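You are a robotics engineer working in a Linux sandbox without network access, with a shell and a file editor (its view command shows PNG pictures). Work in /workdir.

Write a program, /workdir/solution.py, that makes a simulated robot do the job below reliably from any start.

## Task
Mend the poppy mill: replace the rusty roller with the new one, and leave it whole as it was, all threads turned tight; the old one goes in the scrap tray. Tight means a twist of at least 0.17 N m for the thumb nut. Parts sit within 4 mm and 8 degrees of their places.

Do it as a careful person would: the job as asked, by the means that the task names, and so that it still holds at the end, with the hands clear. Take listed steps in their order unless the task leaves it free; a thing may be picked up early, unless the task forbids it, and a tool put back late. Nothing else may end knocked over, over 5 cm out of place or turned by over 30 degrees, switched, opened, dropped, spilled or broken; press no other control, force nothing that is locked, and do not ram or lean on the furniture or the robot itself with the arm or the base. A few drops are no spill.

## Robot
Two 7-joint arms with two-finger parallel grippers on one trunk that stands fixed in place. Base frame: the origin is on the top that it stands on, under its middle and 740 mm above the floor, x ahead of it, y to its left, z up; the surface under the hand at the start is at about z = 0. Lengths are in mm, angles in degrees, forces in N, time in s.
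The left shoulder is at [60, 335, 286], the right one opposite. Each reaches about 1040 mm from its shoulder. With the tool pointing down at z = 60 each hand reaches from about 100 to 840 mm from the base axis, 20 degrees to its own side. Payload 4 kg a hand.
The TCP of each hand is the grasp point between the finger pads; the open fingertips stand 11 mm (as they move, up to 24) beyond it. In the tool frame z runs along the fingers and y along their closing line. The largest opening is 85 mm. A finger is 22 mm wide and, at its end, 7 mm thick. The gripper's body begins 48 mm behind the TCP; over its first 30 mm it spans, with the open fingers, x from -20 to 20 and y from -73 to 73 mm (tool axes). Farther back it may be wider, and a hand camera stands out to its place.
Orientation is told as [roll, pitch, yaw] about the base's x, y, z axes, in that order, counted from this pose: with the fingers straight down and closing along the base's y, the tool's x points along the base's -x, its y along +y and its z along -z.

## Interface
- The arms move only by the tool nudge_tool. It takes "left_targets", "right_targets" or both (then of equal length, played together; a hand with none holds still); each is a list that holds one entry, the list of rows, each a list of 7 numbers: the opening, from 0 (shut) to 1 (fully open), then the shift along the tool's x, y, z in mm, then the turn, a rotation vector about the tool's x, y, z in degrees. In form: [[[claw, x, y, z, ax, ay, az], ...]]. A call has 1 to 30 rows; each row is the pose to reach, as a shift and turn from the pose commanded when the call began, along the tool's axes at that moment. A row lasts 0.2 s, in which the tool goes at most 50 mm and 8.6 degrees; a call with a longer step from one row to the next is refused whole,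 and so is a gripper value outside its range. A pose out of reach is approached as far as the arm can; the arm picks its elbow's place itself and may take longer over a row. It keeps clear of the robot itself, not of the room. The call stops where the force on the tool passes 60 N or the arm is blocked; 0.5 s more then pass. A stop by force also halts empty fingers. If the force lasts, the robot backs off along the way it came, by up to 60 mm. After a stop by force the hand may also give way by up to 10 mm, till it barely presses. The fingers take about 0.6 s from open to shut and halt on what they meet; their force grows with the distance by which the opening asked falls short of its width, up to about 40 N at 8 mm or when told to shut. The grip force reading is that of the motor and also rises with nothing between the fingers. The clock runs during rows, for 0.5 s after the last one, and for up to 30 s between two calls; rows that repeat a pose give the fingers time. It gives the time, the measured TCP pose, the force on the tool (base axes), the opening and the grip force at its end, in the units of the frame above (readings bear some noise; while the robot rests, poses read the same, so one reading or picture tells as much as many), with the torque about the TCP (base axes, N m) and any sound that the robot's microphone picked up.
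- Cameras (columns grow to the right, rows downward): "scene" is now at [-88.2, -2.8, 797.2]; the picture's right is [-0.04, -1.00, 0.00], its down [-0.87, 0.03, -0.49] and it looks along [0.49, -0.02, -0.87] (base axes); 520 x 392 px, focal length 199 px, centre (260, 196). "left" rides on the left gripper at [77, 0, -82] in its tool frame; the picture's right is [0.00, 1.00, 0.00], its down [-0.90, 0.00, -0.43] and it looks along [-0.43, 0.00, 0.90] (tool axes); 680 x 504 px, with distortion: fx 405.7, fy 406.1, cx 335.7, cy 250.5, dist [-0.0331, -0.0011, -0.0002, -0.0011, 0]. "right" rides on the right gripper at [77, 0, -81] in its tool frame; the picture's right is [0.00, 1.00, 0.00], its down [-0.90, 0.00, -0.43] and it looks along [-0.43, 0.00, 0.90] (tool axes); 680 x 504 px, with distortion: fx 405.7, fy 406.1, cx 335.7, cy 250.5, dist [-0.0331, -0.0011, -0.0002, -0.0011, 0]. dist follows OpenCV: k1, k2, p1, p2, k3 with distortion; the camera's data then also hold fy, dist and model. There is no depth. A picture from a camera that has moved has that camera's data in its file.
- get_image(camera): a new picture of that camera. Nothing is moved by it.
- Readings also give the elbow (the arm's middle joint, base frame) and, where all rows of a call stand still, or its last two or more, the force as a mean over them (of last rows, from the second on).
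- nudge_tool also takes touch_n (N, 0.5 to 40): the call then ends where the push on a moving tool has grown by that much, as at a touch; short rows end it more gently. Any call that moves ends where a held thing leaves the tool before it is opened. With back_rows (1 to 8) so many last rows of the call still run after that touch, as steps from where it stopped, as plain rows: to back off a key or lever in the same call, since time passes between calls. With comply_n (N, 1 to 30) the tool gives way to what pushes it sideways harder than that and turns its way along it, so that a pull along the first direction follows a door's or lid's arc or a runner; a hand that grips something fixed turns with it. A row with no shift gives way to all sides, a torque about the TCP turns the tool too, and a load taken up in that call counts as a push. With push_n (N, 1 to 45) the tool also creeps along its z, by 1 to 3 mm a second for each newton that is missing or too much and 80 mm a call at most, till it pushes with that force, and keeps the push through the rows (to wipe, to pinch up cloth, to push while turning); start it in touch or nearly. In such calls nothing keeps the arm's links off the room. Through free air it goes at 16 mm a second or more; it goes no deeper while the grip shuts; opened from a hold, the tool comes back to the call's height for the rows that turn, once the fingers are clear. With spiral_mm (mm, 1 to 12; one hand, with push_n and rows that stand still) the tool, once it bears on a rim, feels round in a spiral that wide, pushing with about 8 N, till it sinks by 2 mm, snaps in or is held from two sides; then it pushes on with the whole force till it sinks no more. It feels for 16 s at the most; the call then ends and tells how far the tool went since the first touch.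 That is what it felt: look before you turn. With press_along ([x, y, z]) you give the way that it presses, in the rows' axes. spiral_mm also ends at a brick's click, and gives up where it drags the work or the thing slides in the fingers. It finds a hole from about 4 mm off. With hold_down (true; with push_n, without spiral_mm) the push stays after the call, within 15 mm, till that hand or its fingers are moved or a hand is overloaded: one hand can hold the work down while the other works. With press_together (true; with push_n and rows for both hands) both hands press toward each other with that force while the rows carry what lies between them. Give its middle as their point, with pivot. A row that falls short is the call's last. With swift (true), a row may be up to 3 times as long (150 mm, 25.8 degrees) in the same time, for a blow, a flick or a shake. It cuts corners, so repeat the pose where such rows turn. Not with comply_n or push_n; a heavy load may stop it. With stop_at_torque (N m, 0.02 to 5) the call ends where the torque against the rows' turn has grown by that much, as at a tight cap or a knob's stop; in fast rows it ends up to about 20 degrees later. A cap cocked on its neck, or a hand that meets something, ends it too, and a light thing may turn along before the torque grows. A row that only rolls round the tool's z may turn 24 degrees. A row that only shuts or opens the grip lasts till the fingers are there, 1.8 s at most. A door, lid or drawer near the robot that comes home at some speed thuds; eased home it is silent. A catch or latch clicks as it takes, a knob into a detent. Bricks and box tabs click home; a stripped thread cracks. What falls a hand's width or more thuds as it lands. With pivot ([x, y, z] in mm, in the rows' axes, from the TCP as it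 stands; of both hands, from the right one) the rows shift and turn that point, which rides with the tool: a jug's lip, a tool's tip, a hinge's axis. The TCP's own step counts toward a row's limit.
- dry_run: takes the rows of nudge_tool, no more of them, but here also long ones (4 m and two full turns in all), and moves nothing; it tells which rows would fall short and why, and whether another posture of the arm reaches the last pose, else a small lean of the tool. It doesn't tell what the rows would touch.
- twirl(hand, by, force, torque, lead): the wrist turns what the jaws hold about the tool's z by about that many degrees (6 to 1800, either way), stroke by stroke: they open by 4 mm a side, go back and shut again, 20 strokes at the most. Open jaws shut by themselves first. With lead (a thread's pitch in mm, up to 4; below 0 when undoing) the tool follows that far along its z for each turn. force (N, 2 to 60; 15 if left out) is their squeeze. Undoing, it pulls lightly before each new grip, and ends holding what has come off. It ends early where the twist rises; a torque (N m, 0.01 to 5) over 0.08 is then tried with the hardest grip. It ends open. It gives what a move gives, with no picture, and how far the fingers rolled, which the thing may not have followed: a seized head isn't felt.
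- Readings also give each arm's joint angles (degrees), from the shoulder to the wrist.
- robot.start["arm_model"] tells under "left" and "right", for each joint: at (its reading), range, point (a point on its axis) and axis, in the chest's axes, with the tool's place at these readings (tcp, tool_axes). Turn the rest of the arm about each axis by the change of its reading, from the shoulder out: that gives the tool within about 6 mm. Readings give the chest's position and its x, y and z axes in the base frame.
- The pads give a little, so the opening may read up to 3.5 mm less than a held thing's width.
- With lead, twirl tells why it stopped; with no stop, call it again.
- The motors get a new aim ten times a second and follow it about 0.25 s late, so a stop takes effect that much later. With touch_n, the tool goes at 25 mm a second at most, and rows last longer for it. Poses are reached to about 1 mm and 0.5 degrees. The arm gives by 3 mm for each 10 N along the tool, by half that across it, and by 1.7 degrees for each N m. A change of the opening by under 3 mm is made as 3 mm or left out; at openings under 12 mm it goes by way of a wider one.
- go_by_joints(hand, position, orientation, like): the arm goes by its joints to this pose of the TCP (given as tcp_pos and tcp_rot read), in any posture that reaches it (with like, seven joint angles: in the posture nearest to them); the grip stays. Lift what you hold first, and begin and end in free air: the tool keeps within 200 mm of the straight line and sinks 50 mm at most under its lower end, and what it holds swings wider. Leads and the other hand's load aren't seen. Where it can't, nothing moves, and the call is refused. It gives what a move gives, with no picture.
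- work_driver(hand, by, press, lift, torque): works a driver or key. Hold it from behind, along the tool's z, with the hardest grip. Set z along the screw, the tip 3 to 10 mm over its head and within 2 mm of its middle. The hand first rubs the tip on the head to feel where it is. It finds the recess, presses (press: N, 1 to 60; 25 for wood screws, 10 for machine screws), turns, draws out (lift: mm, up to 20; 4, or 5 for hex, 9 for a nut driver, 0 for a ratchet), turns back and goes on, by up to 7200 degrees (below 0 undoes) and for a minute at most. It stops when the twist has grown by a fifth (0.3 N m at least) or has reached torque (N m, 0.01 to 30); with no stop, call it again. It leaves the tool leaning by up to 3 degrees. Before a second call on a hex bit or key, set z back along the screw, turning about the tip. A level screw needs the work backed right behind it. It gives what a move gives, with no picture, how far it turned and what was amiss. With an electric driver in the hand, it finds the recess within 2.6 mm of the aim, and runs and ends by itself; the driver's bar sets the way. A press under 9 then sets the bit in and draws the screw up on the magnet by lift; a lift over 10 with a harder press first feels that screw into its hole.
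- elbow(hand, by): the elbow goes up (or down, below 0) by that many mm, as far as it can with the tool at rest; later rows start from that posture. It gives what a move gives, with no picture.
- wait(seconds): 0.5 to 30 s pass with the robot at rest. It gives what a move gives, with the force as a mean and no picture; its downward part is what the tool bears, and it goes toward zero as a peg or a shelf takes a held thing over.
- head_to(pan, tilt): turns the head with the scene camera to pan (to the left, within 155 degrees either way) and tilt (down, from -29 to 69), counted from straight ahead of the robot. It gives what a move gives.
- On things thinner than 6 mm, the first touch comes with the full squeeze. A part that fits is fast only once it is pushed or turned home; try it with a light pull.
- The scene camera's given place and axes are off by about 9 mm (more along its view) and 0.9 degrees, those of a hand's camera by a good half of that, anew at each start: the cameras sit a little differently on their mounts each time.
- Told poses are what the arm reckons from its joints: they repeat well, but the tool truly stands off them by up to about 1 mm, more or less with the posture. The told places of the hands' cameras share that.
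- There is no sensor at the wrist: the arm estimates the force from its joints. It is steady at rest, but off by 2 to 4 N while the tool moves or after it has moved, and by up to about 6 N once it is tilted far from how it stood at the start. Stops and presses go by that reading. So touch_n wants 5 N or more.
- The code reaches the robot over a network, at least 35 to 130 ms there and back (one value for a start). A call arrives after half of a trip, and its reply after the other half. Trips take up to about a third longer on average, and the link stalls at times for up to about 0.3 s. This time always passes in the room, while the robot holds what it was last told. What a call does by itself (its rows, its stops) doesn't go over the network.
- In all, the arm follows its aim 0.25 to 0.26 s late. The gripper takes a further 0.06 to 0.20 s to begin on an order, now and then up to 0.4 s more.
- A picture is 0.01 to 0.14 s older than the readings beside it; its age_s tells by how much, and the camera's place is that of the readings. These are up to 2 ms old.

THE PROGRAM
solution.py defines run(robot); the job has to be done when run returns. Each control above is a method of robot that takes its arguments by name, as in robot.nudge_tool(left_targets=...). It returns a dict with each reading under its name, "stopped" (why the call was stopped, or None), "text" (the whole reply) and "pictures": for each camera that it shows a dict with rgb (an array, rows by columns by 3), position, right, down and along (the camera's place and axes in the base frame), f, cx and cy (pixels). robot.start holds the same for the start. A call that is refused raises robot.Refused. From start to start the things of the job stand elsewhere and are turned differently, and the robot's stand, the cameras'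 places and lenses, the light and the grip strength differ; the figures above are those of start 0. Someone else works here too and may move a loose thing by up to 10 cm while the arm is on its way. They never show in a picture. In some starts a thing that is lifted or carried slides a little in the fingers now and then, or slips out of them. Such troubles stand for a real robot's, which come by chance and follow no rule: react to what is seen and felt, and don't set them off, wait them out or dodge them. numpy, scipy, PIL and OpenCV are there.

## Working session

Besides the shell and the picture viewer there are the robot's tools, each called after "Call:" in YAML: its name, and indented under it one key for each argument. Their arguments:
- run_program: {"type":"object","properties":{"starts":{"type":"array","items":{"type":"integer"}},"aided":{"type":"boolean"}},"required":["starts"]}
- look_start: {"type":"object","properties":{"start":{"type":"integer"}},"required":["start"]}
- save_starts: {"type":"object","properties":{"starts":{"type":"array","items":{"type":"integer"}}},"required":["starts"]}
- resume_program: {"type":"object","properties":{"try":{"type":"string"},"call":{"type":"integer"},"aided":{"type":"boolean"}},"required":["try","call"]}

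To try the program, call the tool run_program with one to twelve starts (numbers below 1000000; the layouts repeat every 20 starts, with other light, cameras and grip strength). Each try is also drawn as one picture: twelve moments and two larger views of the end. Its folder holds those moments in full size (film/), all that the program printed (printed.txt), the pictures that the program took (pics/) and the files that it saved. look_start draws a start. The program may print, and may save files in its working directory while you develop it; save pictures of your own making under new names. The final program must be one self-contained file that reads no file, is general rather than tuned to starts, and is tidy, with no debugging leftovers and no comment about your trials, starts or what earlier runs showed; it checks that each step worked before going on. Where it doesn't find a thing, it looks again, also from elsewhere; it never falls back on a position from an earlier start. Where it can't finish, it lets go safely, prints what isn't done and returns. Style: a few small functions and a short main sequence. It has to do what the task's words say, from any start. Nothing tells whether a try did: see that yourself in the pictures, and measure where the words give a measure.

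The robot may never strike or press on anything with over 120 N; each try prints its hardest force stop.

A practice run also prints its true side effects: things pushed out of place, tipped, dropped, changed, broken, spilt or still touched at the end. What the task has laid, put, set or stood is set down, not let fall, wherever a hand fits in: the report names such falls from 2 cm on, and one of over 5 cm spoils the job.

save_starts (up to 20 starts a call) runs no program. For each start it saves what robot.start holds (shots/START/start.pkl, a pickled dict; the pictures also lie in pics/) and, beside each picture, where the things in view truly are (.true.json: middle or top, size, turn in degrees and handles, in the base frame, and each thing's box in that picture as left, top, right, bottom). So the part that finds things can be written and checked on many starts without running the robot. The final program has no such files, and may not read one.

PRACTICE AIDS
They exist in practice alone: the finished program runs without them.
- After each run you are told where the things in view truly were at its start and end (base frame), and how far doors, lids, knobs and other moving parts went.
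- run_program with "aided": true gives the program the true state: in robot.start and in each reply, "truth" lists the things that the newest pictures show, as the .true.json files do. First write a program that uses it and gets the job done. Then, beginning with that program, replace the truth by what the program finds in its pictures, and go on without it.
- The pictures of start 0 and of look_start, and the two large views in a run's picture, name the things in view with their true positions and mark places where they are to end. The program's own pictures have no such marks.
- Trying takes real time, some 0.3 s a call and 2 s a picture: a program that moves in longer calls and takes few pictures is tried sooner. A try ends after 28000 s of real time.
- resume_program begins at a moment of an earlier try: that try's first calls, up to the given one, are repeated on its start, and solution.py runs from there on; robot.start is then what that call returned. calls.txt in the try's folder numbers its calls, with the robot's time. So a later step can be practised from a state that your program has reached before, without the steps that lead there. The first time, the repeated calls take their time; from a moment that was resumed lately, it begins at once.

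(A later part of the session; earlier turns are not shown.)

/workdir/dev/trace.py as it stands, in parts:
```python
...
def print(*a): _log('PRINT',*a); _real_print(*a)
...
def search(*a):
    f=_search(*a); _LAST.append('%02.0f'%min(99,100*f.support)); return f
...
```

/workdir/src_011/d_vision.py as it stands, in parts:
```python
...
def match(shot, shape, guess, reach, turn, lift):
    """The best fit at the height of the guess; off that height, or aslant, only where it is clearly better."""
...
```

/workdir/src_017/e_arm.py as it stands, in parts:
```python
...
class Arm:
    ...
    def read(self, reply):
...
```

```bash
cd /workdir && cat src/d_*.py; cat build.sh; cat lv.py | head -40
```

```text
# ---------------------------------------------------------------- seeing

BINS = 8
FLAT, LEVEL, ASLANT = (5, 5, 0, 3, 0, 0), (5, 5, 5, 3, 0, 0), (5, 5, 5, 3, 5, 5)


class Shot:
    """A picture with its edges and colours.

    mount corrects the camera's told pose; screens are the shapes, with their poses, that may block the view.
    """

    def __init__(self, picture, mount, screens=()):
        self.picture, self.screens = picture, list(screens)
        self.told = np.eye(4)
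        self.told[:3] = np.transpose([picture[key] for key in ("right", "down", "along", "position")])
        self.camera = self.told @ mount
        rgb = cv2.GaussianBlur(np.float32(picture["rgb"]) / 255, (0, 0), 0.9)
        self.size = np.array(rgb.shape[1::-1])
        self.find_edges(rgb)
        red, green, blue = cv2.GaussianBlur(rgb, (0, 0), 1.2).transpose(2, 0, 1) + 0.02
        warm, yellowness = blue < 0.75 * red, green ** 2 / (red * blue)
        masks = {"blue": blue > 1.45 * red, "grey": (blue > 0.66 * red) & (blue < 1.5 * red), "warm": warm,
                 "rust": green < 0.58 * red, "glare": green > 0.8,
                 "cream": (blue > 1.5 * np.percentile(blue / red, 20) * red) & (blue < 1.15 * red),
                 "brass": warm & (yellowness > 1.25 * np.median(np.append(yellowness[warm], 1)))}
        self.colour_distance = {name: distance_to(mask) for name, mask in masks.items()}

    @property
    def eye(self):
        return self.camera[:3, 3]

    def find_edges(self, rgb):
        lab = cv2.cvtColor(rgb ** 0.75, cv2.COLOR_RGB2Lab)
        self.gradient = [cv2.Sobel(lab, cv2.CV_32F, *axis) for axis in ((1, 0), (0, 1))]
        gx, gy = self.gradient
        angle = 0.5 * np.arctan2(2 * (gx * gy).sum(axis=2), (gx * gx - gy * gy).sum(axis=2))
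        strength = np.sqrt((gx * gx + gy * gy).sum(axis=2))
        self.grain = np.median(strength) + 1
        scaled = np.minimum(100 * strength / self.grain, 20000)
        steps = np.int16(scaled * np.cos(angle)), np.int16(scaled * np.sin(angle))
        ways = [abs(wrap(angle * BINS / np.pi - way, BINS)) < 1 for way in range(BINS)]
        levels = [cv2.Canny(*steps, low, 1.5 * low, L2gradient=True) > 0 for low in (180, 450)]
        self.edge_distance = np.array([[distance_to(edges & way) for way in ways] for edges in levels])

    def project(self, points, camera=None):
        local = apply(inv(self.camera if camera is None else camera), points)
        depth = np.maximum(local[..., 2], 1)
        x, y = np.clip(local[..., 0] / depth, -2, 2), np.clip(local[..., 1] / depth, -2, 2)
        lens, r2 = self.picture, np.minimum(x * x + y * y, 4)
        k1, k2, p1, p2, k3 = lens.get("dist", (0,) * 5)
        radial = 1 + r2 * (k1 + r2 * (k2 + r2 * k3)) + 2 * (p1 * y + p2 * x)
        return np.stack([lens["cx"] + lens["f"] * (x * radial + p2 * r2),
                         lens["cy"] + lens.get("fy", lens["f"]) * (y * radial + p1 * r2)], axis=-1)

    def inside(self, pixels):
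        return ((pixels > 2) & (pixels < self.size - 3)).all(axis=-1)

    def shows(self, points):
        shown = self.inside(self.project(points))
        for shape, pose in self.screens:
            shown[shown] = ~shape.hides(pose, points[shown], self.eye, 1)
        return shown

    def has_room(self, shape, pose):
        return all(shape.distance(pose, apply(at, other.points[::3])).min() > -7.5
                   and other.distance(at, apply(pose, shape.points[::3])).min() > -7.5 for other, at in self.screens)

    def cells(self, pixels):
        cells = np.clip(pixels + 0.5, 0, self.size - 1).astype(int)
        return cells[..., 1], cells[..., 0]

    def pixels_and_normals(self, points, directions):
        pixels = self.project(points)
        along = self.project(points + directions) - pixels
        return pixels, along[..., ::-1] * (1, -1) / (norm(along, axis=-1, keepdims=True) + 1e-9)

    def edge_score(self, points, directions, slack):
        """How near, from 0 to 1, each set of model points lies to edges that run their way."""
        pixels, normals = self.pixels_and_normals(points, directions)
        way = np.rint(np.arctan2(normals[..., 1], normals[..., 0]) * BINS / np.pi).astype(int) % BINS
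        rows, columns = self.cells(pixels)
        near = np.maximum(0, 1 - (np.float32(self.edge_distance[:, way, rows, columns]) / slack) ** 2).mean(axis=0)
        return np.where(self.inside(pixels), near, 0.25).mean(axis=-1)

    def colour_score(self, colour, points, slack):
        pixels = self.project(points)
        return ((self.colour_distance[colour][self.cells(pixels)] <= slack) & self.inside(pixels)).mean(axis=-1)

    def overlap(self, shape, pose):
        """How well, from 0 to 1, the silhouette of a shiny shape covers the patch of its colour."""
        if not self.shows(pose[None, :3, 3])[0]:
            return 0
        drawn = np.zeros(self.size[::-1], np.uint8)
        for solid in shape.solids:
            cv2.fillConvexPoly(drawn, cv2.convexHull(np.int32(self.project(apply(pose, solid)) + 0.5)), 1)
        outside, patch = distance_to(drawn > 0), self.colour_distance[shape.colour]
        covered = (outside == 0) & (np.minimum(patch, self.colour_distance["glare"]) < 1.5)
        return covered.sum() / (1 + ((outside == 0) | (outside < 15) & (patch == 0)).sum())

    def nearest_edges(self, pixels, normals, reach):
        """For each pixel, the offset along its normal to the likeliest edge, and a weight for that edge."""
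        offsets = np.arange(-2 * reach - 1, 2 * reach + 2) / 2
        line = np.float32(pixels[:, None] + offsets[:, None] * normals[:, None])
        gx, gy = (cv2.remap(g, line, None, cv2.INTER_LINEAR) / self.grain for g in self.gradient)
        nx, ny = normals.T[:, :, None, None]
        across, along = norm(gx * nx + gy * ny, axis=2), norm(gx * ny - gy * nx, axis=2)
        before, here, after = across[:, :-2], across[:, 1:-1], across[:, 2:]
        peak = (here >= before) & (here > after) & (here > 1.3 * along[:, 1:-1])
        weight = peak * np.clip((here - 1.2) / 2, 0, 1)
        offset = offsets[1:-1] + (after - before) / (4 * np.maximum(2 * here - before - after, 1e-6)) * peak
        best = np.arange(len(line)), (weight * here ** 0.3 * np.exp(-2 * (offset / reach) ** 2)).argmax(axis=1)
        return offset[best], weight[best]


def distance_to(mask):
    return np.float16(np.minimum(cv2.distanceTransform(np.uint8(~mask), cv2.DIST_L2, 3), 100))


class Match:
    """The edges of one shot that lie nearest to the outline of a shape."""

    def __init__(self, shot, shape, pose, reach):
        self.shot, self.shape = shot, shape
        self.points, directions = shape.outline(pose, shot.eye)
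        pixels, self.normals = shot.pixels_and_normals(apply(pose, self.points), directions @ pose[:3, :3].T)
        offsets, weights = shot.nearest_edges(pixels, self.normals, reach)
        self.edges = pixels + offsets[:, None] * self.normals
        seen = shot.shows(apply(pose, self.points))
        self.weights = weights * seen * (seen.sum() >= max(25, 0.15 * len(seen)))
        _, cell, crowd = np.unique(pixels // 4 @ (1, 1000), return_inverse=True, return_counts=True)
        self.shares = 1 / crowd[cell]    # edges that fall together in the picture count once
        self.expected = max(self.shares @ seen, 0.4 * self.shares.sum())

    def offsets(self, pose, camera=None):
        return ((self.shot.project(apply(pose, self.points), camera) - self.edges) * self.normals).sum(axis=1)

    def misfit(self, pose, camera=None):
        offsets = self.offsets(pose, camera)
        return self.weights * offsets / (1 + offsets ** 2) ** 0.3

    def found(self, pose):
        """How many points of the outline lie on an edge. They count less where a part's colour is wrong."""
        colour, spots = self.shape.patch(pose, self.shot.eye)
        spots = spots[self.shot.shows(spots)]
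        score = self.shot.colour_score(colour, spots, 2) if len(spots) and self.shape.grips else 1
        return self.shares @ (self.weights * (abs(self.offsets(pose)) < 1.5)) * min(1, 0.4 + 1.5 * score)


class Fit:
    """A shape's pose drawn onto the edges of some shots, and the share of its outline that found one.

    freedom tells how far x, y, z, yaw, pitch and roll may be expected to differ from the guess.
    """

    def __init__(self, shots, shape, guess, freedom):
        def misfit(change):
            pose = shape.moved(guess, frame(*change * freedom))
            return np.hstack([change, *(match.misfit(pose) for match in self.matches)])

        self.pose, change = guess, np.zeros(6)
        for reach in (5, 4, 3, 2):
            self.matches = [Match(shot, shape, self.pose, reach) for shot in shots]
            change = least_squares(misfit, change, xtol=1e-3, max_nfev=4).x
            self.pose = shape.moved(guess, frame(*change * freedom))
        found = sum(match.found(self.pose) for match in self.matches) * shots[0].has_room(shape, self.pose)
        self.support = found / sum(match.expected for match in self.matches)


def grid(reach, step):
    """Shifts that fill a box of these half sizes."""
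    axes = [np.arange(-(r // step), r // step + 1) * step for r in reach]
    return np.stack(np.meshgrid(*axes), axis=-1).reshape(-1, len(reach))


def best_shifts(shots, shape, pose, shifts, step, keep):
    """The few shifts of the pose that match the shots best, as pairs of score and pose."""
    middle, outlines = apply(pose, shape.middle), []
    for shot in shots:
        points, directions = shape.outline(pose, shot.eye)
        points, directions = apply(pose, points), directions @ pose[:3, :3].T
        seen = shot.shows(points) if abs(shifts).max() < 25 else np.full(len(points), True)
        if seen.sum() >= 15:
            slack = 1.5 + step * shot.picture["f"] / norm(shot.eye - middle)
            outlines.append((shot, points[seen], directions[seen], slack))
    if outlines and shape.colour and len(shifts) > 1000:
        shot, *_, slack = outlines[0]
        colour, spots = shape.patch(pose, shot.eye)
        shifts = shifts[shot.colour_score(colour, spots + shifts[:, None], slack / 2) > 0.4]
        shifts = shifts[shot.shows(middle + shifts)]
    if not outlines or not len(shifts):
        return []
    for count, left in ((20, 400), (60, 60), (240, keep)):
        if len(shifts) > left or left == keep:
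            scores = np.zeros(len(shifts))
            for shot, points, directions, slack in outlines:
                some = np.linspace(0, len(points) - 1, min(count, len(points))).astype(int)
                scores += shot.edge_score(points[some] + shifts[:, None], directions[some], slack) / len(outlines)
            order = np.argsort(-scores)[:left]
            shifts, scores = shifts[order], scores[order]
    return [(score, frame(*shift) @ pose) for score, shift in zip(scores, shifts)]


def search(shots, shape, guess, reach, turn, freedom=FLAT):
    """The best fit within reach (x, y, z) of the guess and within a turn to either side."""
    def ranked(pose, shifts, step, turn, keep):
        angles = grid([turn], np.degrees(1.4 * step / shape.radius))[:, 0]
        found = [hit for angle in angles
                 for hit in best_shifts(shots, shape, shape.moved(pose, frame(yaw=angle)), shifts, step, keep)]
        return [pose for _, pose in sorted(found, key=lambda hit: -hit[0])]

    step = float(np.clip(max(reach) / 6, 1.5, np.clip(shape.radius / 13, 2, 15)))
    seeds = []
    for pose in ranked(guess, grid(reach, step), step, turn, 20):
        if len(seeds) < (6 if max(reach) > 30 else 2) and all(gap(pose, seed) > 3 * step for seed in seeds):
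            seeds += [pose] if shots[0].has_room(shape, pose) else []
    fits = [Fit(shots, shape, guess, freedom)]
    for pose in seeds:
        fine = step
        while fine > 1.5:
            fine /= 2
            near = grid(np.minimum(reach, 3 * fine), fine)
            pose = (ranked(pose, near, fine, min(turn, np.degrees(3 * fine / shape.radius)), 1) or [pose])[0]
        fits.append(Fit(shots, shape, pose, freedom))
    return first_best(fits, 0.03)


def first_best(fits, margin=0.0):
    return next(fit for fit in fits if all(other.support <= fit.support + margin for other in fits))


def lying(shots, shape, floor, reach, freedom=FLAT):
    """The best fit among all the ways in which the shape can lie on a floor, near the origin of that."""
    fits = []
    for rest, turn in shape.rests:
        guess = at_height(floor @ rest @ frame(*-shape.middle), floor[2, 3] + shape.depth(rest))
        fits.append(fit := search(shots, shape, guess, reach, turn, freedom))
        if shape.colour == "brass":
            fit.support = np.sqrt(fit.support * np.mean([shot.overlap(shape, fit.pose) for shot in shots]))
    if freedom is ASLANT and shape.colour != "brass":
        fits = [rocked(shots, shape, fit) for fit in sorted(fits, key=lambda fit: -fit.support)[:3]]
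    return first_best(fits)


def rocked(shots, shape, best):
    """Better a fit by tilting it this way and that, as the thing may be leaning on something."""
    for _ in range(5):
        guesses = [shape.moved(best.pose, frame(pitch=pitch, roll=roll))
                   for pitch, roll in ((0, 0), (12, 0), (-12, 0), (0, 12), (0, -12))]
        fit = first_best([search(shots, shape, guess, (8, 8, 8), 4, ASLANT) for guess in guesses])
        if fit.support < best.support + 0.02:
            break
        best = fit
    return best


def refits(shots, shape, pose, height):
    """Two fits near a rough pose: one flat on a floor at that height, and one that is free to lean."""
    flip = frame(roll=180 if tilt_of(pose) > 90 else 0)
    floor = frame(*apply(pose, shape.middle)[:2], height, yaw_of(pose @ flip))
    if shape.colour == "brass":
        return lying(shots, shape, floor, (14, 14, 0)), lying(shots, shape, floor, (14, 14, 16), ASLANT)
    return (search(shots, shape, raised(floor @ flip, shape.depth(flip)), (14, 14, 0), 10),
            rocked(shots, shape, search(shots, shape, pose, (14, 14, 16), 10, ASLANT)))


def solve_mount(fits):
    """The camera's error on its mount, and the pose on the board, that suit these fits of one thing."""
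    def pose(values):
        return frame(*values[6:8], BOARD_TOP, values[8])

    def misfit(values):
        mount = frame(*values[:6])
        return np.hstack([values[:6] / (3, 3, 5, 0.4, 0.4, 0.4),
                          *(m.misfit(pose(values), m.shot.told @ mount) for fit in fits for m in fit.matches)])

    values = least_squares(misfit, np.r_[np.zeros(6), fits[0].pose[:2, 3], yaw_of(fits[0].pose)]).x
    return frame(*values[:6]), pose(values)


#!/bin/bash
cd /workdir; cat src/[a-f]_*.py > solution.py
for f in "$@"; do cat dev/$f.py >> solution.py; done
python3 -c "import ast;ast.parse(open('solution.py').read())"; wc -l solution.py
# compact log: python3 lv.py 011/215 'regex' before after [nth]
import sys,re
L=open('/workdir/runs/%s/log.txt'%sys.argv[1].replace('/','_start')).read().split('\n')
hits=[i for i,l in enumerate(L) if re.search(sys.argv[2],l)]; b,a=int(sys.argv[3]),int(sys.argv[4])
def c(l):
    m=re.match(r'(#\d+) t(\d+) (\w) (.*?) > (.*?) \| (.*?) o (\S+) F (.*?) J ((?:-?\d+ ?){7})(.*)',l)
    if not m: return re.sub(r' cpu.*','',l).replace('-0.0','0').replace('.0 ',' ').replace('thumb ','')[:170]
    n,t,h,w,p,r,o,F,J,x=m.groups()
    k=re.match(r'n\d+\[(.*)\](\w*)',w)
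    if k: v=[float(q) for q in k[1].split()]; w='c%.1f z%.0f%s%s'%(v[0],v[3],' r%.0f'%v[6] if abs(v[6])>3 else '',k[2])
    r=[float(q) for q in r.split()]; r='%.0f'%r[2] if max(abs(r[0]),abs(r[1]))<1.5 else '%.0f,%.0f,%.0f'%tuple(r)
    x=re.sub(r'stopped in row \d+ \(\w+ hand\): ','',x); x=re.sub('the force on the tool changed.*','TOUCH',x).replace('the twist at the wrist rose to the torque asked for','TORQUE').replace('fingers rolled','rolled')
    return f'{n} {h} {w} > {p} y{r} o{o} F {F.replace("-0","0")} '+('J '+J if 'go_by' in w or '-J' in sys.argv else '')+x[:130]
for k in ([int(sys.argv[5])] if len(sys.argv)>5 and sys.argv[5][0]!='-' else range(len(hits)) if '-a' in sys.argv else [0]):
    i=hits[k]; print('\n'.join(map(c,L[max(0,i-b):i+a+1])))
```

```bash
cd /workdir && grep -n "On the way\|Stopped" runs/017_start526/printed.txt | cut -c1-170; python3 lv.py 017/526 'left the tool' 22 14 | cut -c1-200
```

```text
1:On the way to scrap the rusty roller: stopped in row 1 (right hand): the force on the tool passed its limit at 60 N (the readings are from after the stop); the commande
2:On the way to scrap the rusty roller: the fingers met something on the way down
3:On the way to scrap the rusty roller: the fingers met something on the way down
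4:On the way to scrap the rusty roller: the fingers met something on the way down
5:On the way to scrap the rusty roller: stopped in row 1 (left hand): the held thing left the tool; the commanded pose is now the measured one
6:On the way to scrap the rusty roller: the fingers met something on the way down
7:On the way to scrap the rusty roller: the fingers met something on the way down
8:On the way to scrap the rusty roller: the fingers met something on the way down
9:On the way to scrap the rusty roller: it found no way there; nothing moved
10:On the way to scrap the rusty roller: it found no way there; nothing moved
11:On the way to scrap the rusty roller: it found no way there; nothing moved
12:On the way to scrap the rusty roller: it found no way there; nothing moved
13:Stopped: too many mishaps with the rusty roller. Not done: scrap the rusty roller, install the new roller, install the bridge, install the thumb nut, install the thumb
#298 r go_by > 305.7 -124.6 204.6 y-125 o46.5 F 1 2 -1 J 32 10 -8 117 1 54 14 stops so far: 1, the hardest at 60 N
#299 r c0.5 z14 > 305.3 -124.2 190.3 y-125 o46.5 F 1 0 0 stops so far: 1, the hardest at 60 N
   FIND rusty roller s53 1:86/7 80 27 83 r83/4 84 at 263 -46.1 76 161.6 10 0 moved 0 -0.1 0 0 ERR -1.3 0.3 0 tilt10/11
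#301 r c0.5 z-90 > 305.7 -125.2 280.3 y-125 o46.5 F 1 0 -2 stops so far: 1, the hardest at 60 N
#302 r go_by > 297.6 -28.6 279.6 y-128 o46.5 F 1 0 -1 J 51 12 -1 98 0 70 1 stops so far: 1, the hardest at 60 N
== pick rusty roller rt1309
#304 r c0.5 z-20 > 297.1 -29.1 300.3 y-128 o46.5 F 2 0 -3 stops so far: 1, the hardest at 60 N
#305 r go_by > 407.5 -285.8 300.0 y-172 o46.5 F 2 0 0 J 8 7 1 101 0 72 1 stops so far: 1, the hardest at 60 N
#306 r go_by > 319.2 -570.6 299.8 y140 o46.5 F 2 1 -1 J -39 7 5 100 -1 73 4 stops so far: 1, the hardest at 60 N
#307 l go_by > 379.6 234.1 203.8 y162 o85.1 F 0 0 0 J 9 11 -8 115 2 54 -1 stops so far: 1, the hardest at 60 N
#308 l go_by > 248.7 -43.1 203.3 y162 o85.1 F 1 -1 0 J 63 21 1 100 -0 59 -44 stops so far: 1, the hardest at 60 N
#309 l c1.0 z-1 > 249.6 -41.8 204.6 y-0,10,162 o85.1 F 0 -1 -1 stops so far: 1, the hardest at 60 N
#310 l c0.5 z0 > 249.6 -41.8 204.9 y0,10,162 o46.5 F 0 0 0 stops so far: 1, the hardest at 60 N
#311 l c0.5 z46 > 248.8 -41.9 157.5 y0,10,161 o46.5 F 0 0 0 stops so far: 1, the hardest at 60 N
   CHECK mill s55 64 at 278.6 -52.7 14 -108.2 0 0 moved 0.5 -0.7 0 0.1 ERR -0.4 -0.4 -0.4
   CHECK rusty roller s56 81 at 262.4 -46.6 76 161.6 10 0 moved -0.2 -0.8 0 -0.2 ERR -0.2 -0.5 0
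#314 l c0.5 z20 > 252.0 -43.4 137.6 y0,10,162 o46.5 F -2 -2 1 stops so far: 1, the hardest at 60 N
#315 l c0.5 z30t > 256.6 -45.2 112.1 y-0,10,162 o46.5 F -3 0 7 stops so far: 1, the hardest at 60 N
   CHECK rusty roller s57 69 at 262.1 -46.5 76 161.9 10 0 moved 0.3 0 0 0.3 ERR 0 -0.6 0.0
#317 l c0.5 z4 > 256.6 -45.4 111.9 y-1,10,162 o46.9 F -4 0 14 stops so far: 1, the hardest at 60 N
#318 l c0.5 z3 > 256.7 -45.5 112.2 y0,10,162 o47.2 F -4 0 22 stops so far: 1, the hardest at 60 N
#319 l c0.5 z4 > 256.6 -45.7 111.9 y-0,10,162 o47.5 F -6 1 29 stops so far: 1, the hardest at 60 N
#320 l c0.0 z0 > 257.1 -45.0 104.0 y0,10,162 o39.9 F -1 -1 -1 stops so far: 1, the hardest at 60 N the held thing left the tool; the commanded pose is now the measured one
PRINT On the way to scrap the rusty roller: stopped in row 1 (left hand): the held thing left the tool; the commanded pose is now the measured one
#321 l c0.5 z0 > 257.3 -45.4 104.8 y0,10,162 o45.9 F 0 -2 -1 stops so far: 1, the hardest at 60 N
#322 l c0.5 z-192 > 256.6 -46.2 300.9 y0,10,162 o46.5 F 1 1 -2 stops so far: 1, the hardest at 60 N
#323 l c0.5 z1 > 258.4 -45.5 299.5 y162 o46.5 F 1 -1 1 stops so far: 1, the hardest at 60 N
#324 l go_by > 384.3 232.3 299.9 y162 o46.5 F 0 -4 1 J 17 5 0 102 -0 72 1 stops so far: 1, the hardest at 60 N
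#325 l go_by > 319.6 570.1 300.0 y-140 o46.5 F 2 -2 0 J -40 7 3 100 -1 73 4 stops so far: 1, the hardest at 60 N
#326 r go_by > 407.4 -285.2 280.1 y-172 o46.5 F 2 -1 0 J 5 8 -2 103 0 69 1 stops so far: 1, the hardest at 60 N
#327 r go_by > 296.6 -29.3 279.5 y-128 o46.5 F 3 0 -1 J 50 12 -2 98 0 70 0 stops so far: 1, the hardest at 60 N
== pick rusty roller rt1375
#329 r go_by > 248.2 -43.1 203.8 y162 o46.5 F 1 -1 0 J 54 12 -3 114 1 54 -75 stops so far: 1, the hardest at 60 N
#330 r c0.5 z-0 > 248.3 -42.6 204.0 y0,10,162 o46.5 F 2 -1 -1 stops so far: 1, the hardest at 60 N
#331 r c0.5 z46 > 248.1 -43.2 158.0 y-0,10,162 o46.5 F 2 0 0 stops so far: 1, the hardest at 60 N
   CHECK mill s59 71 at 279.1 -52.6 14 -108.1 0 0 moved -0.3 0.5 0 0.1 ERR -0.9 -0.7 -0.5
   CHECK rusty roller s60 79 at 262 -46.8 76 161.9 10 0 moved 0.6 -0.2 0.1 0.1 ERR -0.9 -0.5 -0.2
```

```bash
cd /workdir && cat > t_rp.py <<'E'
import re,glob,sys,numpy as np
for f in sorted(glob.glob('runs/01[2-7]_start*/log.txt')):
    L=open(f).read().split('\n')
    idx=[i for i,l in enumerate(L) if l.startswith('== pick rusty')]
    if not idx: continue
    i=idx[0]; mill=rol=None
    for l in L[i:i+20]:
        m=re.search(r'CHECK mill .*? at (\S+) (\S+) (\S+) (\S+) .*ERR (\S+) (\S+) (\S+)',l)
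        if m: mill=np.array(m.groups(),float)
        m=re.search(r'CHECK rusty roller .*? at (\S+) (\S+) (\S+) (\S+) .*ERR (\S+) (\S+) (\S+)',l)
        if m and rol is None: rol=np.array(m.groups(),float)
        m=re.match(r'#\d+ t\d+ (\w) n\d+\[.*\]t > (\S+) (\S+) (\S+) \| .*? o (\S+) F (\S+) (\S+) (\S+)',l)
        if m and mill is not None and rol is not None:
            p=np.array(m.groups()[1:],float); a=np.radians(mill[3]); u=np.array([np.cos(a),np.sin(a)]); v=np.array([-u[1],u[0]])
            mt=mill[:2]-mill[4:6]; rt=rol[:2]-rol[4:6]
            print(f[5:-8],m[1],'z %.1f o %.1f Fz %.0f  hand u %.1f v %.1f roller u %.1f'%(p[2],p[3],p[6],(p[:2]-mt)@u,(p[:2]-mt)@v,(rt-mt)@u),'TOUCH' if 'changed' in l else ''); break
E
python3 t_rp.py
```

```text
013_start219 r z 110.9 o 45.6 Fz 0  hand u 0.5 v -23.6 roller u -0.1 TOUCH
013_start323 r z 110.3 o 45.6 Fz 7  hand u 0.7 v -22.8 roller u 0.5 
013_start325 r z 111.1 o 45.6 Fz 4  hand u 0.1 v -23.1 roller u 0.2 
013_start331 r z 110.5 o 45.5 Fz 6  hand u -0.0 v -24.0 roller u -0.3 
013_start333 r z 110.7 o 45.6 Fz 6  hand u 0.2 v -22.5 roller u -0.9 
013_start334 r z 110.6 o 45.6 Fz 5  hand u -0.6 v -22.2 roller u -0.0 
013_start336 r z 110.0 o 45.6 Fz 7  hand u -0.4 v -24.7 roller u 0.3 
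013_start338 r z 110.0 o 45.5 Fz 5  hand u 0.7 v -23.3 roller u 0.0 
015_start426 r z 112.5 o 46.1 Fz 1  hand u -0.9 v -22.4 roller u 0.7 TOUCH
015_start428 r z 110.5 o 45.6 Fz 6  hand u -0.2 v -23.7 roller u -0.2 
015_start435 r z 110.6 o 45.5 Fz 7  hand u -1.1 v -23.7 roller u -0.3 
015_start436 r z 112.1 o 45.5 Fz 2  hand u -0.2 v -23.4 roller u -0.2 TOUCH
015_start449 r z 110.1 o 45.5 Fz 5  hand u -0.7 v -23.9 roller u -0.8 
016_start501 r z 110.5 o 45.6 Fz 4  hand u 1.1 v -24.9 roller u 0.7 
016_start504 r z 110.3 o 45.6 Fz 7  hand u -0.0 v -23.8 roller u -0.1 
016_start506 r z 110.3 o 45.4 Fz 0  hand u -0.5 v -23.7 roller u -0.6 TOUCH
016_start509 r z 109.8 o 45.6 Fz 6  hand u -2.0 v -23.3 roller u 0.3 
016_start511 r z 111.8 o 46.0 Fz 9  hand u -0.1 v -23.9 roller u 0.0 
017_start512 r z 110.0 o 45.5 Fz 7  hand u 0.6 v -24.0 roller u 0.1 
017_start513 r z 110.4 o 45.6 Fz 5  hand u -0.1 v -24.9 roller u -0.4 
017_start514 r z 110.6 o 45.5 Fz 4  hand u 1.0 v -23.9 roller u 0.5 
017_start515 r z 110.5 o 45.5 Fz 6  hand u -0.3 v -25.4 roller u 0.0 
017_start516 r z 113.5 o 45.6 Fz 2  hand u 0.7 v -22.0 roller u 0.1 TOUCH
017_start517 r z 110.1 o 45.3 Fz 3  hand u -1.3 v -24.1 roller u -0.1 TOUCH
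017_start518 r z 110.3 o 45.6 Fz 3  hand u -0.6 v -25.2 roller u -0.3 
017_start519 r z 110.2 o 45.6 Fz 4  hand u 1.5 v -23.8 roller u 0.3 
017_start520 r z 112.0 o 46.0 Fz 2  hand u -0.7 v -24.7 roller u 0.6 TOUCH
017_start521 r z 110.4 o 45.5 Fz 5  hand u 0.1 v -24.0 roller u -0.0 
017_start522 r z 110.3 o 45.5 Fz 6  hand u -0.9 v -22.2 roller u -0.6 
017_start526 r z 112.3 o 45.9 Fz 9  hand u -2.6 v -23.7 roller u -2.8 
```

```bash
cd /workdir; python3 lv.py 017/515 '== pick rusty' 0 16 | cut -c1-150;  python3 lv.py 017/516 '== pick rusty' 0 9 -a | cut -c1-150; ls runs/017_start515/pics | head -80 | tr '\n' ' '
```

```text
== pick rusty roller rt1071
#212 r go_by > 238.1 49.7 203.9 y162 o71.5 F 0 0 0 J 66 21 1 100 -0 59 -82
#213 r c0.8 z-0 > 237.1 50.1 204.1 y-0,10,162 o71.5 F 0 1 0 
#214 r c0.5 z0 > 237.2 50.1 204.1 y-0,10,162 o45.5 F 2 1 0 
#215 r c0.5 z46 > 237.2 49.4 157.6 y0,10,162 o45.5 F -1 2 1 
   CHECK mill s33 64 at 268.5 40.4 14 -107.6 0 0 moved -0.4 0.2 0 -0.1 ERR -0.6 0.4 -0.4
   CHECK rusty roller s34 71 at 250.7 46.1 76 162.4 10 0 moved 1.2 0 0.2 0 ERR -0.9 0.6 -0.2
#218 r c0.5 z20 > 240.7 49.2 138.2 y0,10,162 o45.5 F 0 1 -1 
#219 r c0.5 z30t > 245.0 48.0 110.5 y-0,10,162 o45.5 F -2 0 6 
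   CHECK rusty roller s35 64 at 250.6 46.1 76 162.4 10 0 moved 0.1 0 0 0 ERR -0.8 0.7 -0.1
#221 r c0.5 z2 > 245.1 48.4 109.3 y-0,10,162 o45.5 F -1 1 8 
#222 r c0.5 z1 > 245.3 48.4 108.9 y0,10,162 o45.5 F 0 0 7 
#223 r c0.5 z0 > 245.1 47.8 109.0 y0,10,162 o45.5 F 0 1 7 
#224 r c0.0 z0 > 245.1 47.2 107.3 y0,10,162 o40.0 F -1 1 3 
#225 r c0.0 z-28t > 245.5 47.2 132.2 y0,10,162 o40.0 F 0 1 -4 
== scrap rusty roller rt1115
#226 r c0.0 z-96 > 245.1 46.4 230.5 y0,10,162 o40.0 F -1 -1 -4 
== pick rusty roller rt1032
#217 r go_by > 236.6 -91.4 203.9 y161 o72.7 F -1 2 1 J 48 7 -6 121 1 53 -73
#218 r c0.8 z-0 > 237.3 -91.9 204.3 y-0,10,161 o72.7 F 0 1 2 
#219 r c0.5 z0 > 237.4 -92.0 204.2 y-0,10,161 o45.6 F 0 1 2 
#220 r c0.5 z46 > 237.1 -92.3 157.8 y0,10,161 o45.6 F 0 1 1 
   CHECK mill s33 70 at 266.8 -101.9 14 -109.3 0 0 moved -0.4 -0.4 0 0.1 ERR 0.9 -2 -0.1
   CHECK rusty roller s34 77 at 250.3 -96.2 76 161 10 0 moved -0.1 0.1 0 0.2 ERR 0.3 -1.8 0.1
#223 r c0.5 z20 > 239.9 -92.7 137.9 y0,10,161 o45.6 F 0 2 0 
#224 r c0.5 z30t > 244.9 -93.3 113.5 y0,10,161 o45.6 F 0 2 2 TOUCH
PRINT On the way to scrap the rusty roller: the fingers met something on the way down
== pick rusty roller rt1112
#239 r go_by > 237.1 -91.6 203.9 y-19 o45.6 F 0 1 0 J 38 7 -17 120 3 53 104
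#240 r c0.5 z-0 > 236.7 -91.0 204.7 y0,-10,-20 o45.6 F 0 2 0 
#241 r c0.5 z46 > 235.9 -91.5 157.3 y0,-10,-19 o45.6 F -1 1 0 
   CHECK mill s39 65 at 267.1 -101.7 14 -109.5 0 0 moved -0.2 0.2 0 -0.3 ERR -0.7 2.2 -0.2
   CHECK rusty roller s40 96 at 250.6 -96 76 160.5 10 0 moved 0 0.2 0 0 ERR -0.1 2.1 0.0
#244 r c0.5 z20 > 240.2 -92.3 138.0 y-0,-10,-20 o45.6 F -1 0 0 
#245 r c0.5 z30t > 245.1 -93.8 113.2 y-0,-10,-19 o45.6 F 1 1 1 TOUCH
PRINT On the way to scrap the rusty roller: the fingers met something on the way down
#246 r c0.5 z-164 > 244.7 -94.2 280.3 y0,-10,-19 o45.6 F -1 0 0 
== pick rusty roller rt1204
#260 r go_by > 237.2 -90.9 203.9 y160 o45.6 F 0 0 2 J 45 7 -10 120 2 53 -75
#261 r c0.5 z-0 > 237.1 -91.3 204.3 y0,10,160 o45.6 F 0 1 0 
#262 r c0.5 z46 > 236.6 -91.0 157.1 y-0,10,161 o45.6 F 0 1 1 
   CHECK mill s45 73 at 267 -102 14 -109.2 0 0 moved 0.3 0 0 0.3 ERR 0.7 -1.9 -0.2
   CHECK rusty roller s46 87 at 250.3 -96.3 76 161 10 0 moved 0.1 0.1 0 0.2 ERR 0.2 -1.7 0.0
#265 r c0.5 z19 > 240.2 -92.7 138.3 y0,10,161 o45.6 F -1 1 0 
#266 r c0.5 z30t > 245.2 -94.3 110.2 y0,10,161 o45.6 F -2 1 7 
   CHECK rusty roller s47 57 at 250.2 -96.3 76 160.9 10 0 moved 0.2 0.1 0 -0.1 ERR 0.4 -1.7 0.1
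#268 r c0.5 z2 > 244.9 -94.5 109.5 y-0,10,161 o45.6 F 0 2 8 
000_left.json 000_left.png 000_right.json 000_right.png 000_scene.json 000_scene.png 002_scene.json 002_scene.png 007_left.json 007_left.png 010_left.json 010_left.png 012_left.json 012_left.png 016_left.json 016_left.png 021_left.json 021_left.png 026_left.json 026_left.png 030_left.json 030_left.png 035_left.json 035_left.png 042_right.json 042_right.png 045_right.json 045_right.png 047_right.json 047_right.png 051_right.json 051_right.png 056_right.json 056_right.png 060_right.json 060_right.png 061_right.json 061_right.png 064_right.json 064_right.png 065_right.json 065_right.png 069_right.json 069_right.png 082_right.json 082_right.png 088_right.json 088_right.png 089_right.json 089_right.png 094_right.json 094_right.png 155_right.json 155_right.png 159_right.json 159_right.png 160_right.json 160_right.png 166_right.json 166_right.png 222_right.json 222_right.png 227_right.json 227_right.png 228_right.json 228_right.png 233_right.json 233_right.png 244_right.json 244_right.png 247_right.json 247_right.png 252_right.json 252_right.png 253_right.json 253_right.png 256_right.json 256_right.png 267_right.json 267_right.png 
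```

```bash
cd /workdir && sed -i 's/mt=mill\[:2\]-mill\[4:6\]; rt=rol\[:2\]-rol\[4:6\]/mt=mill[:2]; rt=rol[:2]/' t_rp.py && python3 t_rp.py | sort -k11 -g; python3 - <<'E'
import cv2,numpy as np
ims=[cv2.imread('/workdir/runs/017_start515/pics/%s_right.png'%n) for n in ('227','233','244','247','252','253')]
ims=[cv2.resize(i,(510,378)) for i in ims]
cv2.imwrite('/workdir/pics/m.png',np.vstack([np.hstack(ims[:3]),np.hstack(ims[3:])]))
E
```

```text
017_start526 r z 112.3 o 45.9 Fz 9  hand u -2.4 v -23.2 roller u -1.1 
017_start520 r z 112.0 o 46.0 Fz 2  hand u -1.3 v -24.7 roller u 0.0 TOUCH
017_start516 r z 113.5 o 45.6 Fz 2  hand u -0.9 v -23.5 roller u 0.1 TOUCH
016_start509 r z 109.8 o 45.6 Fz 6  hand u -0.6 v -23.1 roller u 0.1 
017_start522 r z 110.3 o 45.5 Fz 6  hand u -0.6 v -22.5 roller u 0.0 
013_start334 r z 110.6 o 45.6 Fz 5  hand u -0.5 v -22.6 roller u -0.1 
015_start435 r z 110.6 o 45.5 Fz 7  hand u -0.5 v -23.3 roller u 0.1 
015_start436 r z 112.1 o 45.5 Fz 2  hand u -0.4 v -23.0 roller u 0.1 TOUCH
015_start449 r z 110.1 o 45.5 Fz 5  hand u -0.4 v -24.3 roller u -0.1 
016_start504 r z 110.3 o 45.6 Fz 7  hand u -0.4 v -24.2 roller u -0.0 
015_start428 r z 110.5 o 45.6 Fz 6  hand u -0.3 v -24.6 roller u -0.1 
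017_start517 r z 110.1 o 45.3 Fz 3  hand u -0.3 v -24.2 roller u 0.0 TOUCH
013_start336 r z 110.0 o 45.6 Fz 7  hand u -0.2 v -23.9 roller u 0.1 
017_start513 r z 110.4 o 45.6 Fz 5  hand u -0.2 v -24.6 roller u -0.2 
013_start325 r z 111.1 o 45.6 Fz 4  hand u -0.1 v -22.8 roller u 0.1 
016_start506 r z 110.3 o 45.4 Fz 0  hand u -0.1 v -23.2 roller u 0.1 TOUCH
017_start515 r z 110.5 o 45.5 Fz 6  hand u -0.1 v -24.7 roller u -0.1 
017_start519 r z 110.2 o 45.6 Fz 4  hand u -0.1 v -23.7 roller u -0.1 
017_start521 r z 110.4 o 45.5 Fz 5  hand u -0.1 v -24.3 roller u 0.1 
013_start323 r z 110.3 o 45.6 Fz 7  hand u -0.0 v -23.4 roller u -0.1 
017_start518 r z 110.3 o 45.6 Fz 3  hand u -0.0 v -24.2 roller u -0.0 
013_start333 r z 110.7 o 45.6 Fz 6  hand u 0.1 v -22.8 roller u 0.0 
015_start426 r z 112.5 o 46.1 Fz 1  hand u 0.1 v -22.8 roller u 0.6 TOUCH
013_start331 r z 110.5 o 45.5 Fz 6  hand u 0.2 v -24.1 roller u 0.0 
016_start501 r z 110.5 o 45.6 Fz 4  hand u 0.2 v -23.7 roller u 0.0 
017_start512 r z 110.0 o 45.5 Fz 7  hand u 0.2 v -24.1 roller u -0.0 
013_start219 r z 110.9 o 45.6 Fz 0  hand u 0.3 v -23.7 roller u -0.1 TOUCH
017_start514 r z 110.6 o 45.5 Fz 4  hand u 0.3 v -23.6 roller u 0.0 
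013_start338 r z 110.0 o 45.5 Fz 5  hand u 0.4 v -23.1 roller u 0.1 
016_start511 r z 111.8 o 46.0 Fz 9  hand u 0.4 v -24.3 roller u 0.2 
```

View /workdir/pics/m.png

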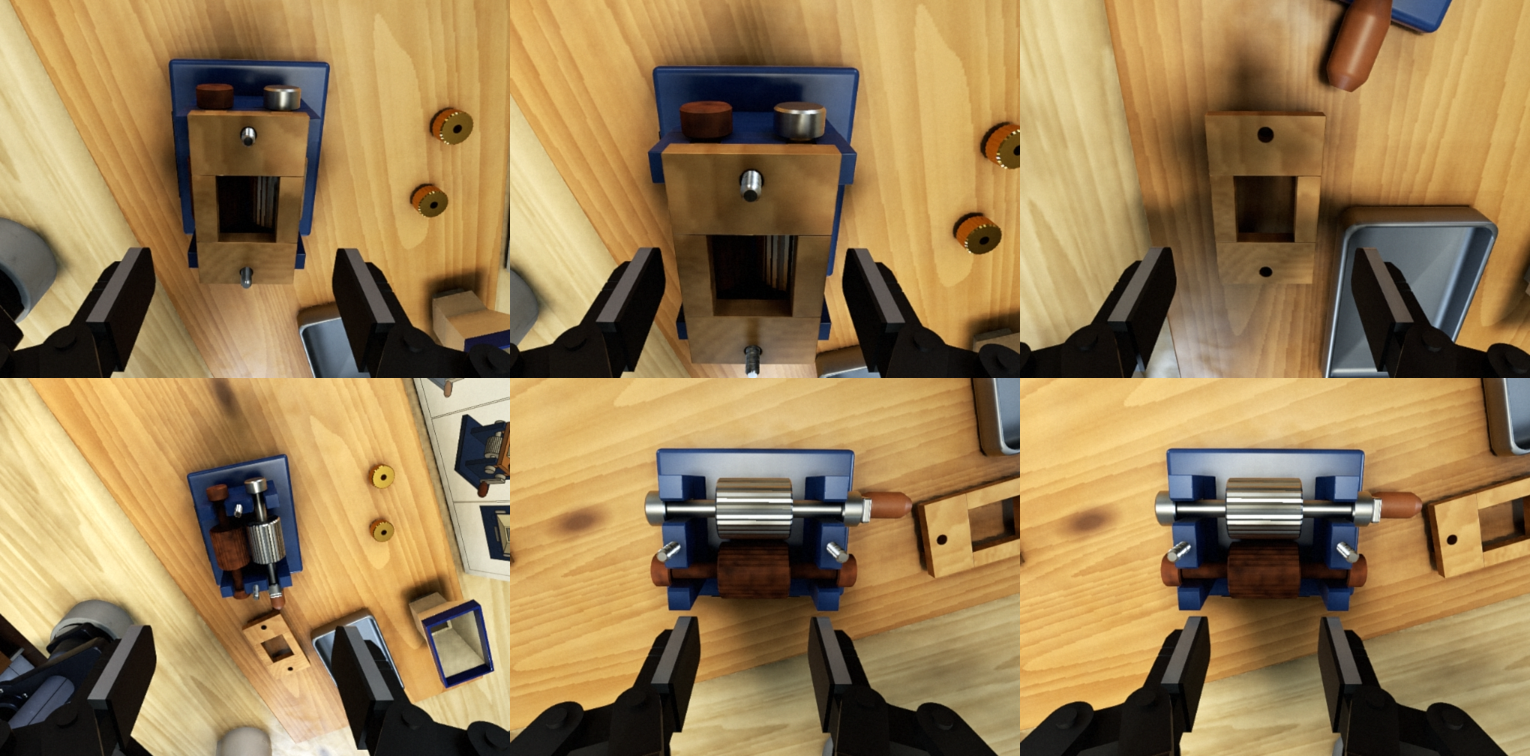

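```bash
cd /workdir && grep -n "rusty roller\|PRINT" runs/017_start526/log.txt | sed 's/ cpu.*//' | cut -c1-150 | tail -42; python3 lv.py 017/526 'no way' 8 6 | cut -c1-170
```

```text
226:   CHECK rusty roller s35 81 at 262.3 -46.8 76.0 162.0 10.0 0.0 moved 0.4 -0.3 0.1 0.1 ERR -0.8 -1.5 -0.2
231:PRINT On the way to scrap the rusty roller: stopped in row 1 (right hand): the force on the tool passed its limit at 60 N (the readings are from a
236:== pick rusty roller rt1049
241:   CHECK rusty roller s38 97 at 262.9 -46.2 76.0 161.7 10.0 0.0 moved -0.0 -0.7 -0.0 0.3 ERR 0.5 1.1 -0.1
245:PRINT On the way to scrap the rusty roller: the fingers met something on the way down
254:   FIND rusty roller s41 1:89/9 83 25 84 r87/7 84 at 263.0 -46.0 76.0 161.7 10.0 0.0 moved -0.1 -0.2 -0.0 -0.1 ERR -1.4 0.3 0.0 tilt10/11
257:== pick rusty roller rt1140
262:   CHECK rusty roller s44 86 at 262.6 -46.0 76.0 161.8 10.0 0.0 moved 0.3 -0.8 0.1 -0.1 ERR -0.2 -1.1 -0.0
267:PRINT On the way to scrap the rusty roller: the fingers met something on the way down
276:   FIND rusty roller s47 1:89/0 78 27 84 r84/7 86 at 263.1 -46.2 76.0 161.7 10.0 0.0 moved -0.5 -0.0 -0.1 -0.1 ERR -1.3 0.4 0.0 tilt10/11
279:== pick rusty roller rt1228
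284:   CHECK rusty roller s50 97 at 263.0 -46.2 76.0 161.6 10.0 0.0 moved 0.0 -0.8 0.0 -0.0 ERR 0.7 1.0 -0.1
289:PRINT On the way to scrap the rusty roller: the fingers met something on the way down
298:   FIND rusty roller s53 1:86/7 80 27 83 r83/4 84 at 263.0 -46.1 76.0 161.6 10.0 0.0 moved 0.0 -0.1 0.0 -0.0 ERR -1.3 0.3 -0.0 tilt10/11
301:== pick rusty roller rt1309
311:   CHECK rusty roller s56 81 at 262.4 -46.6 76.0 161.6 10.0 0.0 moved -0.2 -0.8 -0.0 -0.2 ERR -0.2 -0.5 -0.0
314:   CHECK rusty roller s57 69 at 262.1 -46.5 76.0 161.9 10.0 0.0 moved 0.3 -0.0 0.0 0.3 ERR 0.0 -0.6 0.0
319:PRINT On the way to scrap the rusty roller: stopped in row 1 (left hand): the held thing left the tool; the commanded pose is now the measured one
327:== pick rusty roller rt1375
332:   CHECK rusty roller s60 79 at 262.0 -46.8 76.0 161.9 10.0 0.0 moved 0.6 -0.2 0.1 0.1 ERR -0.9 -0.5 -0.2
335:PRINT On the way to scrap the rusty roller: the fingers met something on the way down
344:   FIND rusty roller s63 1:88/0 82 28 86 r86/4 84 at 262.3 -46.7 76.0 161.9 10.0 0.0 moved -0.3 -0.2 -0.0 -0.1 ERR -1.0 0.9 -0.0 tilt10/11
347:== pick rusty roller rt1452
356:   CHECK rusty roller s66 84 at 262.3 -47.6 76.0 161.9 10.0 0.0 moved 0.4 -0.2 0.1 0.1 ERR 1.4 -0.1 -0.2
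360:PRINT On the way to scrap the rusty roller: the fingers met something on the way down
372:   FIND rusty roller s69 1:88/12 84 28 86 r86/19 85 at 262.3 -46.7 76.0 161.8 10.0 0.0 moved 0.2 -0.8 0.0 -0.1 ERR -1.0 0.9 -0.0 tilt10/11
375:== pick rusty roller rt1554
380:   CHECK rusty roller s72 94 at 262.2 -46.7 76.0 161.8 10.0 0.0 moved 0.2 0.1 0.0 0.2 ERR 1.0 0.7 -0.2
385:PRINT On the way to scrap the rusty roller: the fingers met something on the way down
394:   FIND rusty roller s75 1:90/8 83 28 87 r87/6 88 at 262.3 -46.7 76.0 161.8 10.0 0.0 moved -0.1 -0.0 -0.0 0.0 ERR -1.0 0.9 -0.0 tilt10/11
397:== pick rusty roller rt1635
406:   CHECK rusty roller s78 76 at 261.0 -47.1 76.0 162.2 10.0 0.0 moved 1.0 -0.3 0.2 0.3 ERR 0.0 0.1 0.0
410:   CHECK rusty roller s79 77 at 261.4 -47.0 76.0 162.0 10.0 0.0 moved -0.4 -0.2 -0.1 -0.2 ERR -0.4 -0.1 -0.1
414:== scrap rusty roller rt1676
418:PRINT On the way to scrap the rusty roller: it found no way there; nothing moved
419:== scrap rusty roller rt1681
421:PRINT On the way to scrap the rusty roller: it found no way there; nothing moved
422:== scrap rusty roller rt1681
424:PRINT On the way to scrap the rusty roller: it found no way there; nothing moved
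425:== scrap rusty roller rt1682
427:PRINT On the way to scrap the rusty roller: it found no way there; nothing moved
428:PRINT Stopped: too many mishaps with the rusty roller. Not done: scrap the rusty roller, install the new roller, install the bridge, install the t
#413 l c0.5 z30t > 254.3 -44.8 112.0 y-0,10,162 o46.9 F 0 -1 2 stops so far: 1, the hardest at 60 N TOUCH
   CHECK rusty roller s79 77 at 261.4 -47 76 162 10 0 moved -0.4 -0.2 -0.1 -0.2 ERR -0.4 -0.1 -0.1
#415 l c0.5 z-0 > 254.9 -44.9 112.3 y0,10,162 o46.5 F 0 0 1 stops so far: 1, the hardest at 60 N
#416 l c0.0 z0 > 255.2 -44.8 112.8 y0,10,162 o39.9 F 2 0 0 stops so far: 1, the hardest at 60 N
#417 l c0.0 z-28t > 255.2 -45.2 140.8 y0,10,162 o39.9 F 0 -1 -5 stops so far: 1, the hardest at 60 N
== scrap rusty roller rt1676
#418 l c0.0 z-91 > 254.9 -44.7 232.7 y0,10,162 o39.9 F 2 -2 -4 stops so far: 1, the hardest at 60 N
#419 l c0.0 z-0 > 255.9 -45.7 232.9 y162 o39.9 F 1 -2 -4 stops so far: 1, the hardest at 60 N
#420 REFUSED go_by_joints it found no way there; nothing moved 330 -343 233 0 0 179
PRINT On the way to scrap the rusty roller: it found no way there; nothing moved
== scrap rusty roller rt1681
#421 REFUSED go_by_joints it found no way there; nothing moved 330 -343 233 0 0 -1
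PRINT On the way to scrap the rusty roller: it found no way there; nothing moved
== scrap rusty roller rt1681
#422 REFUSED go_by_joints it found no way there; nothing moved 330 -343 233 0 0 179
```

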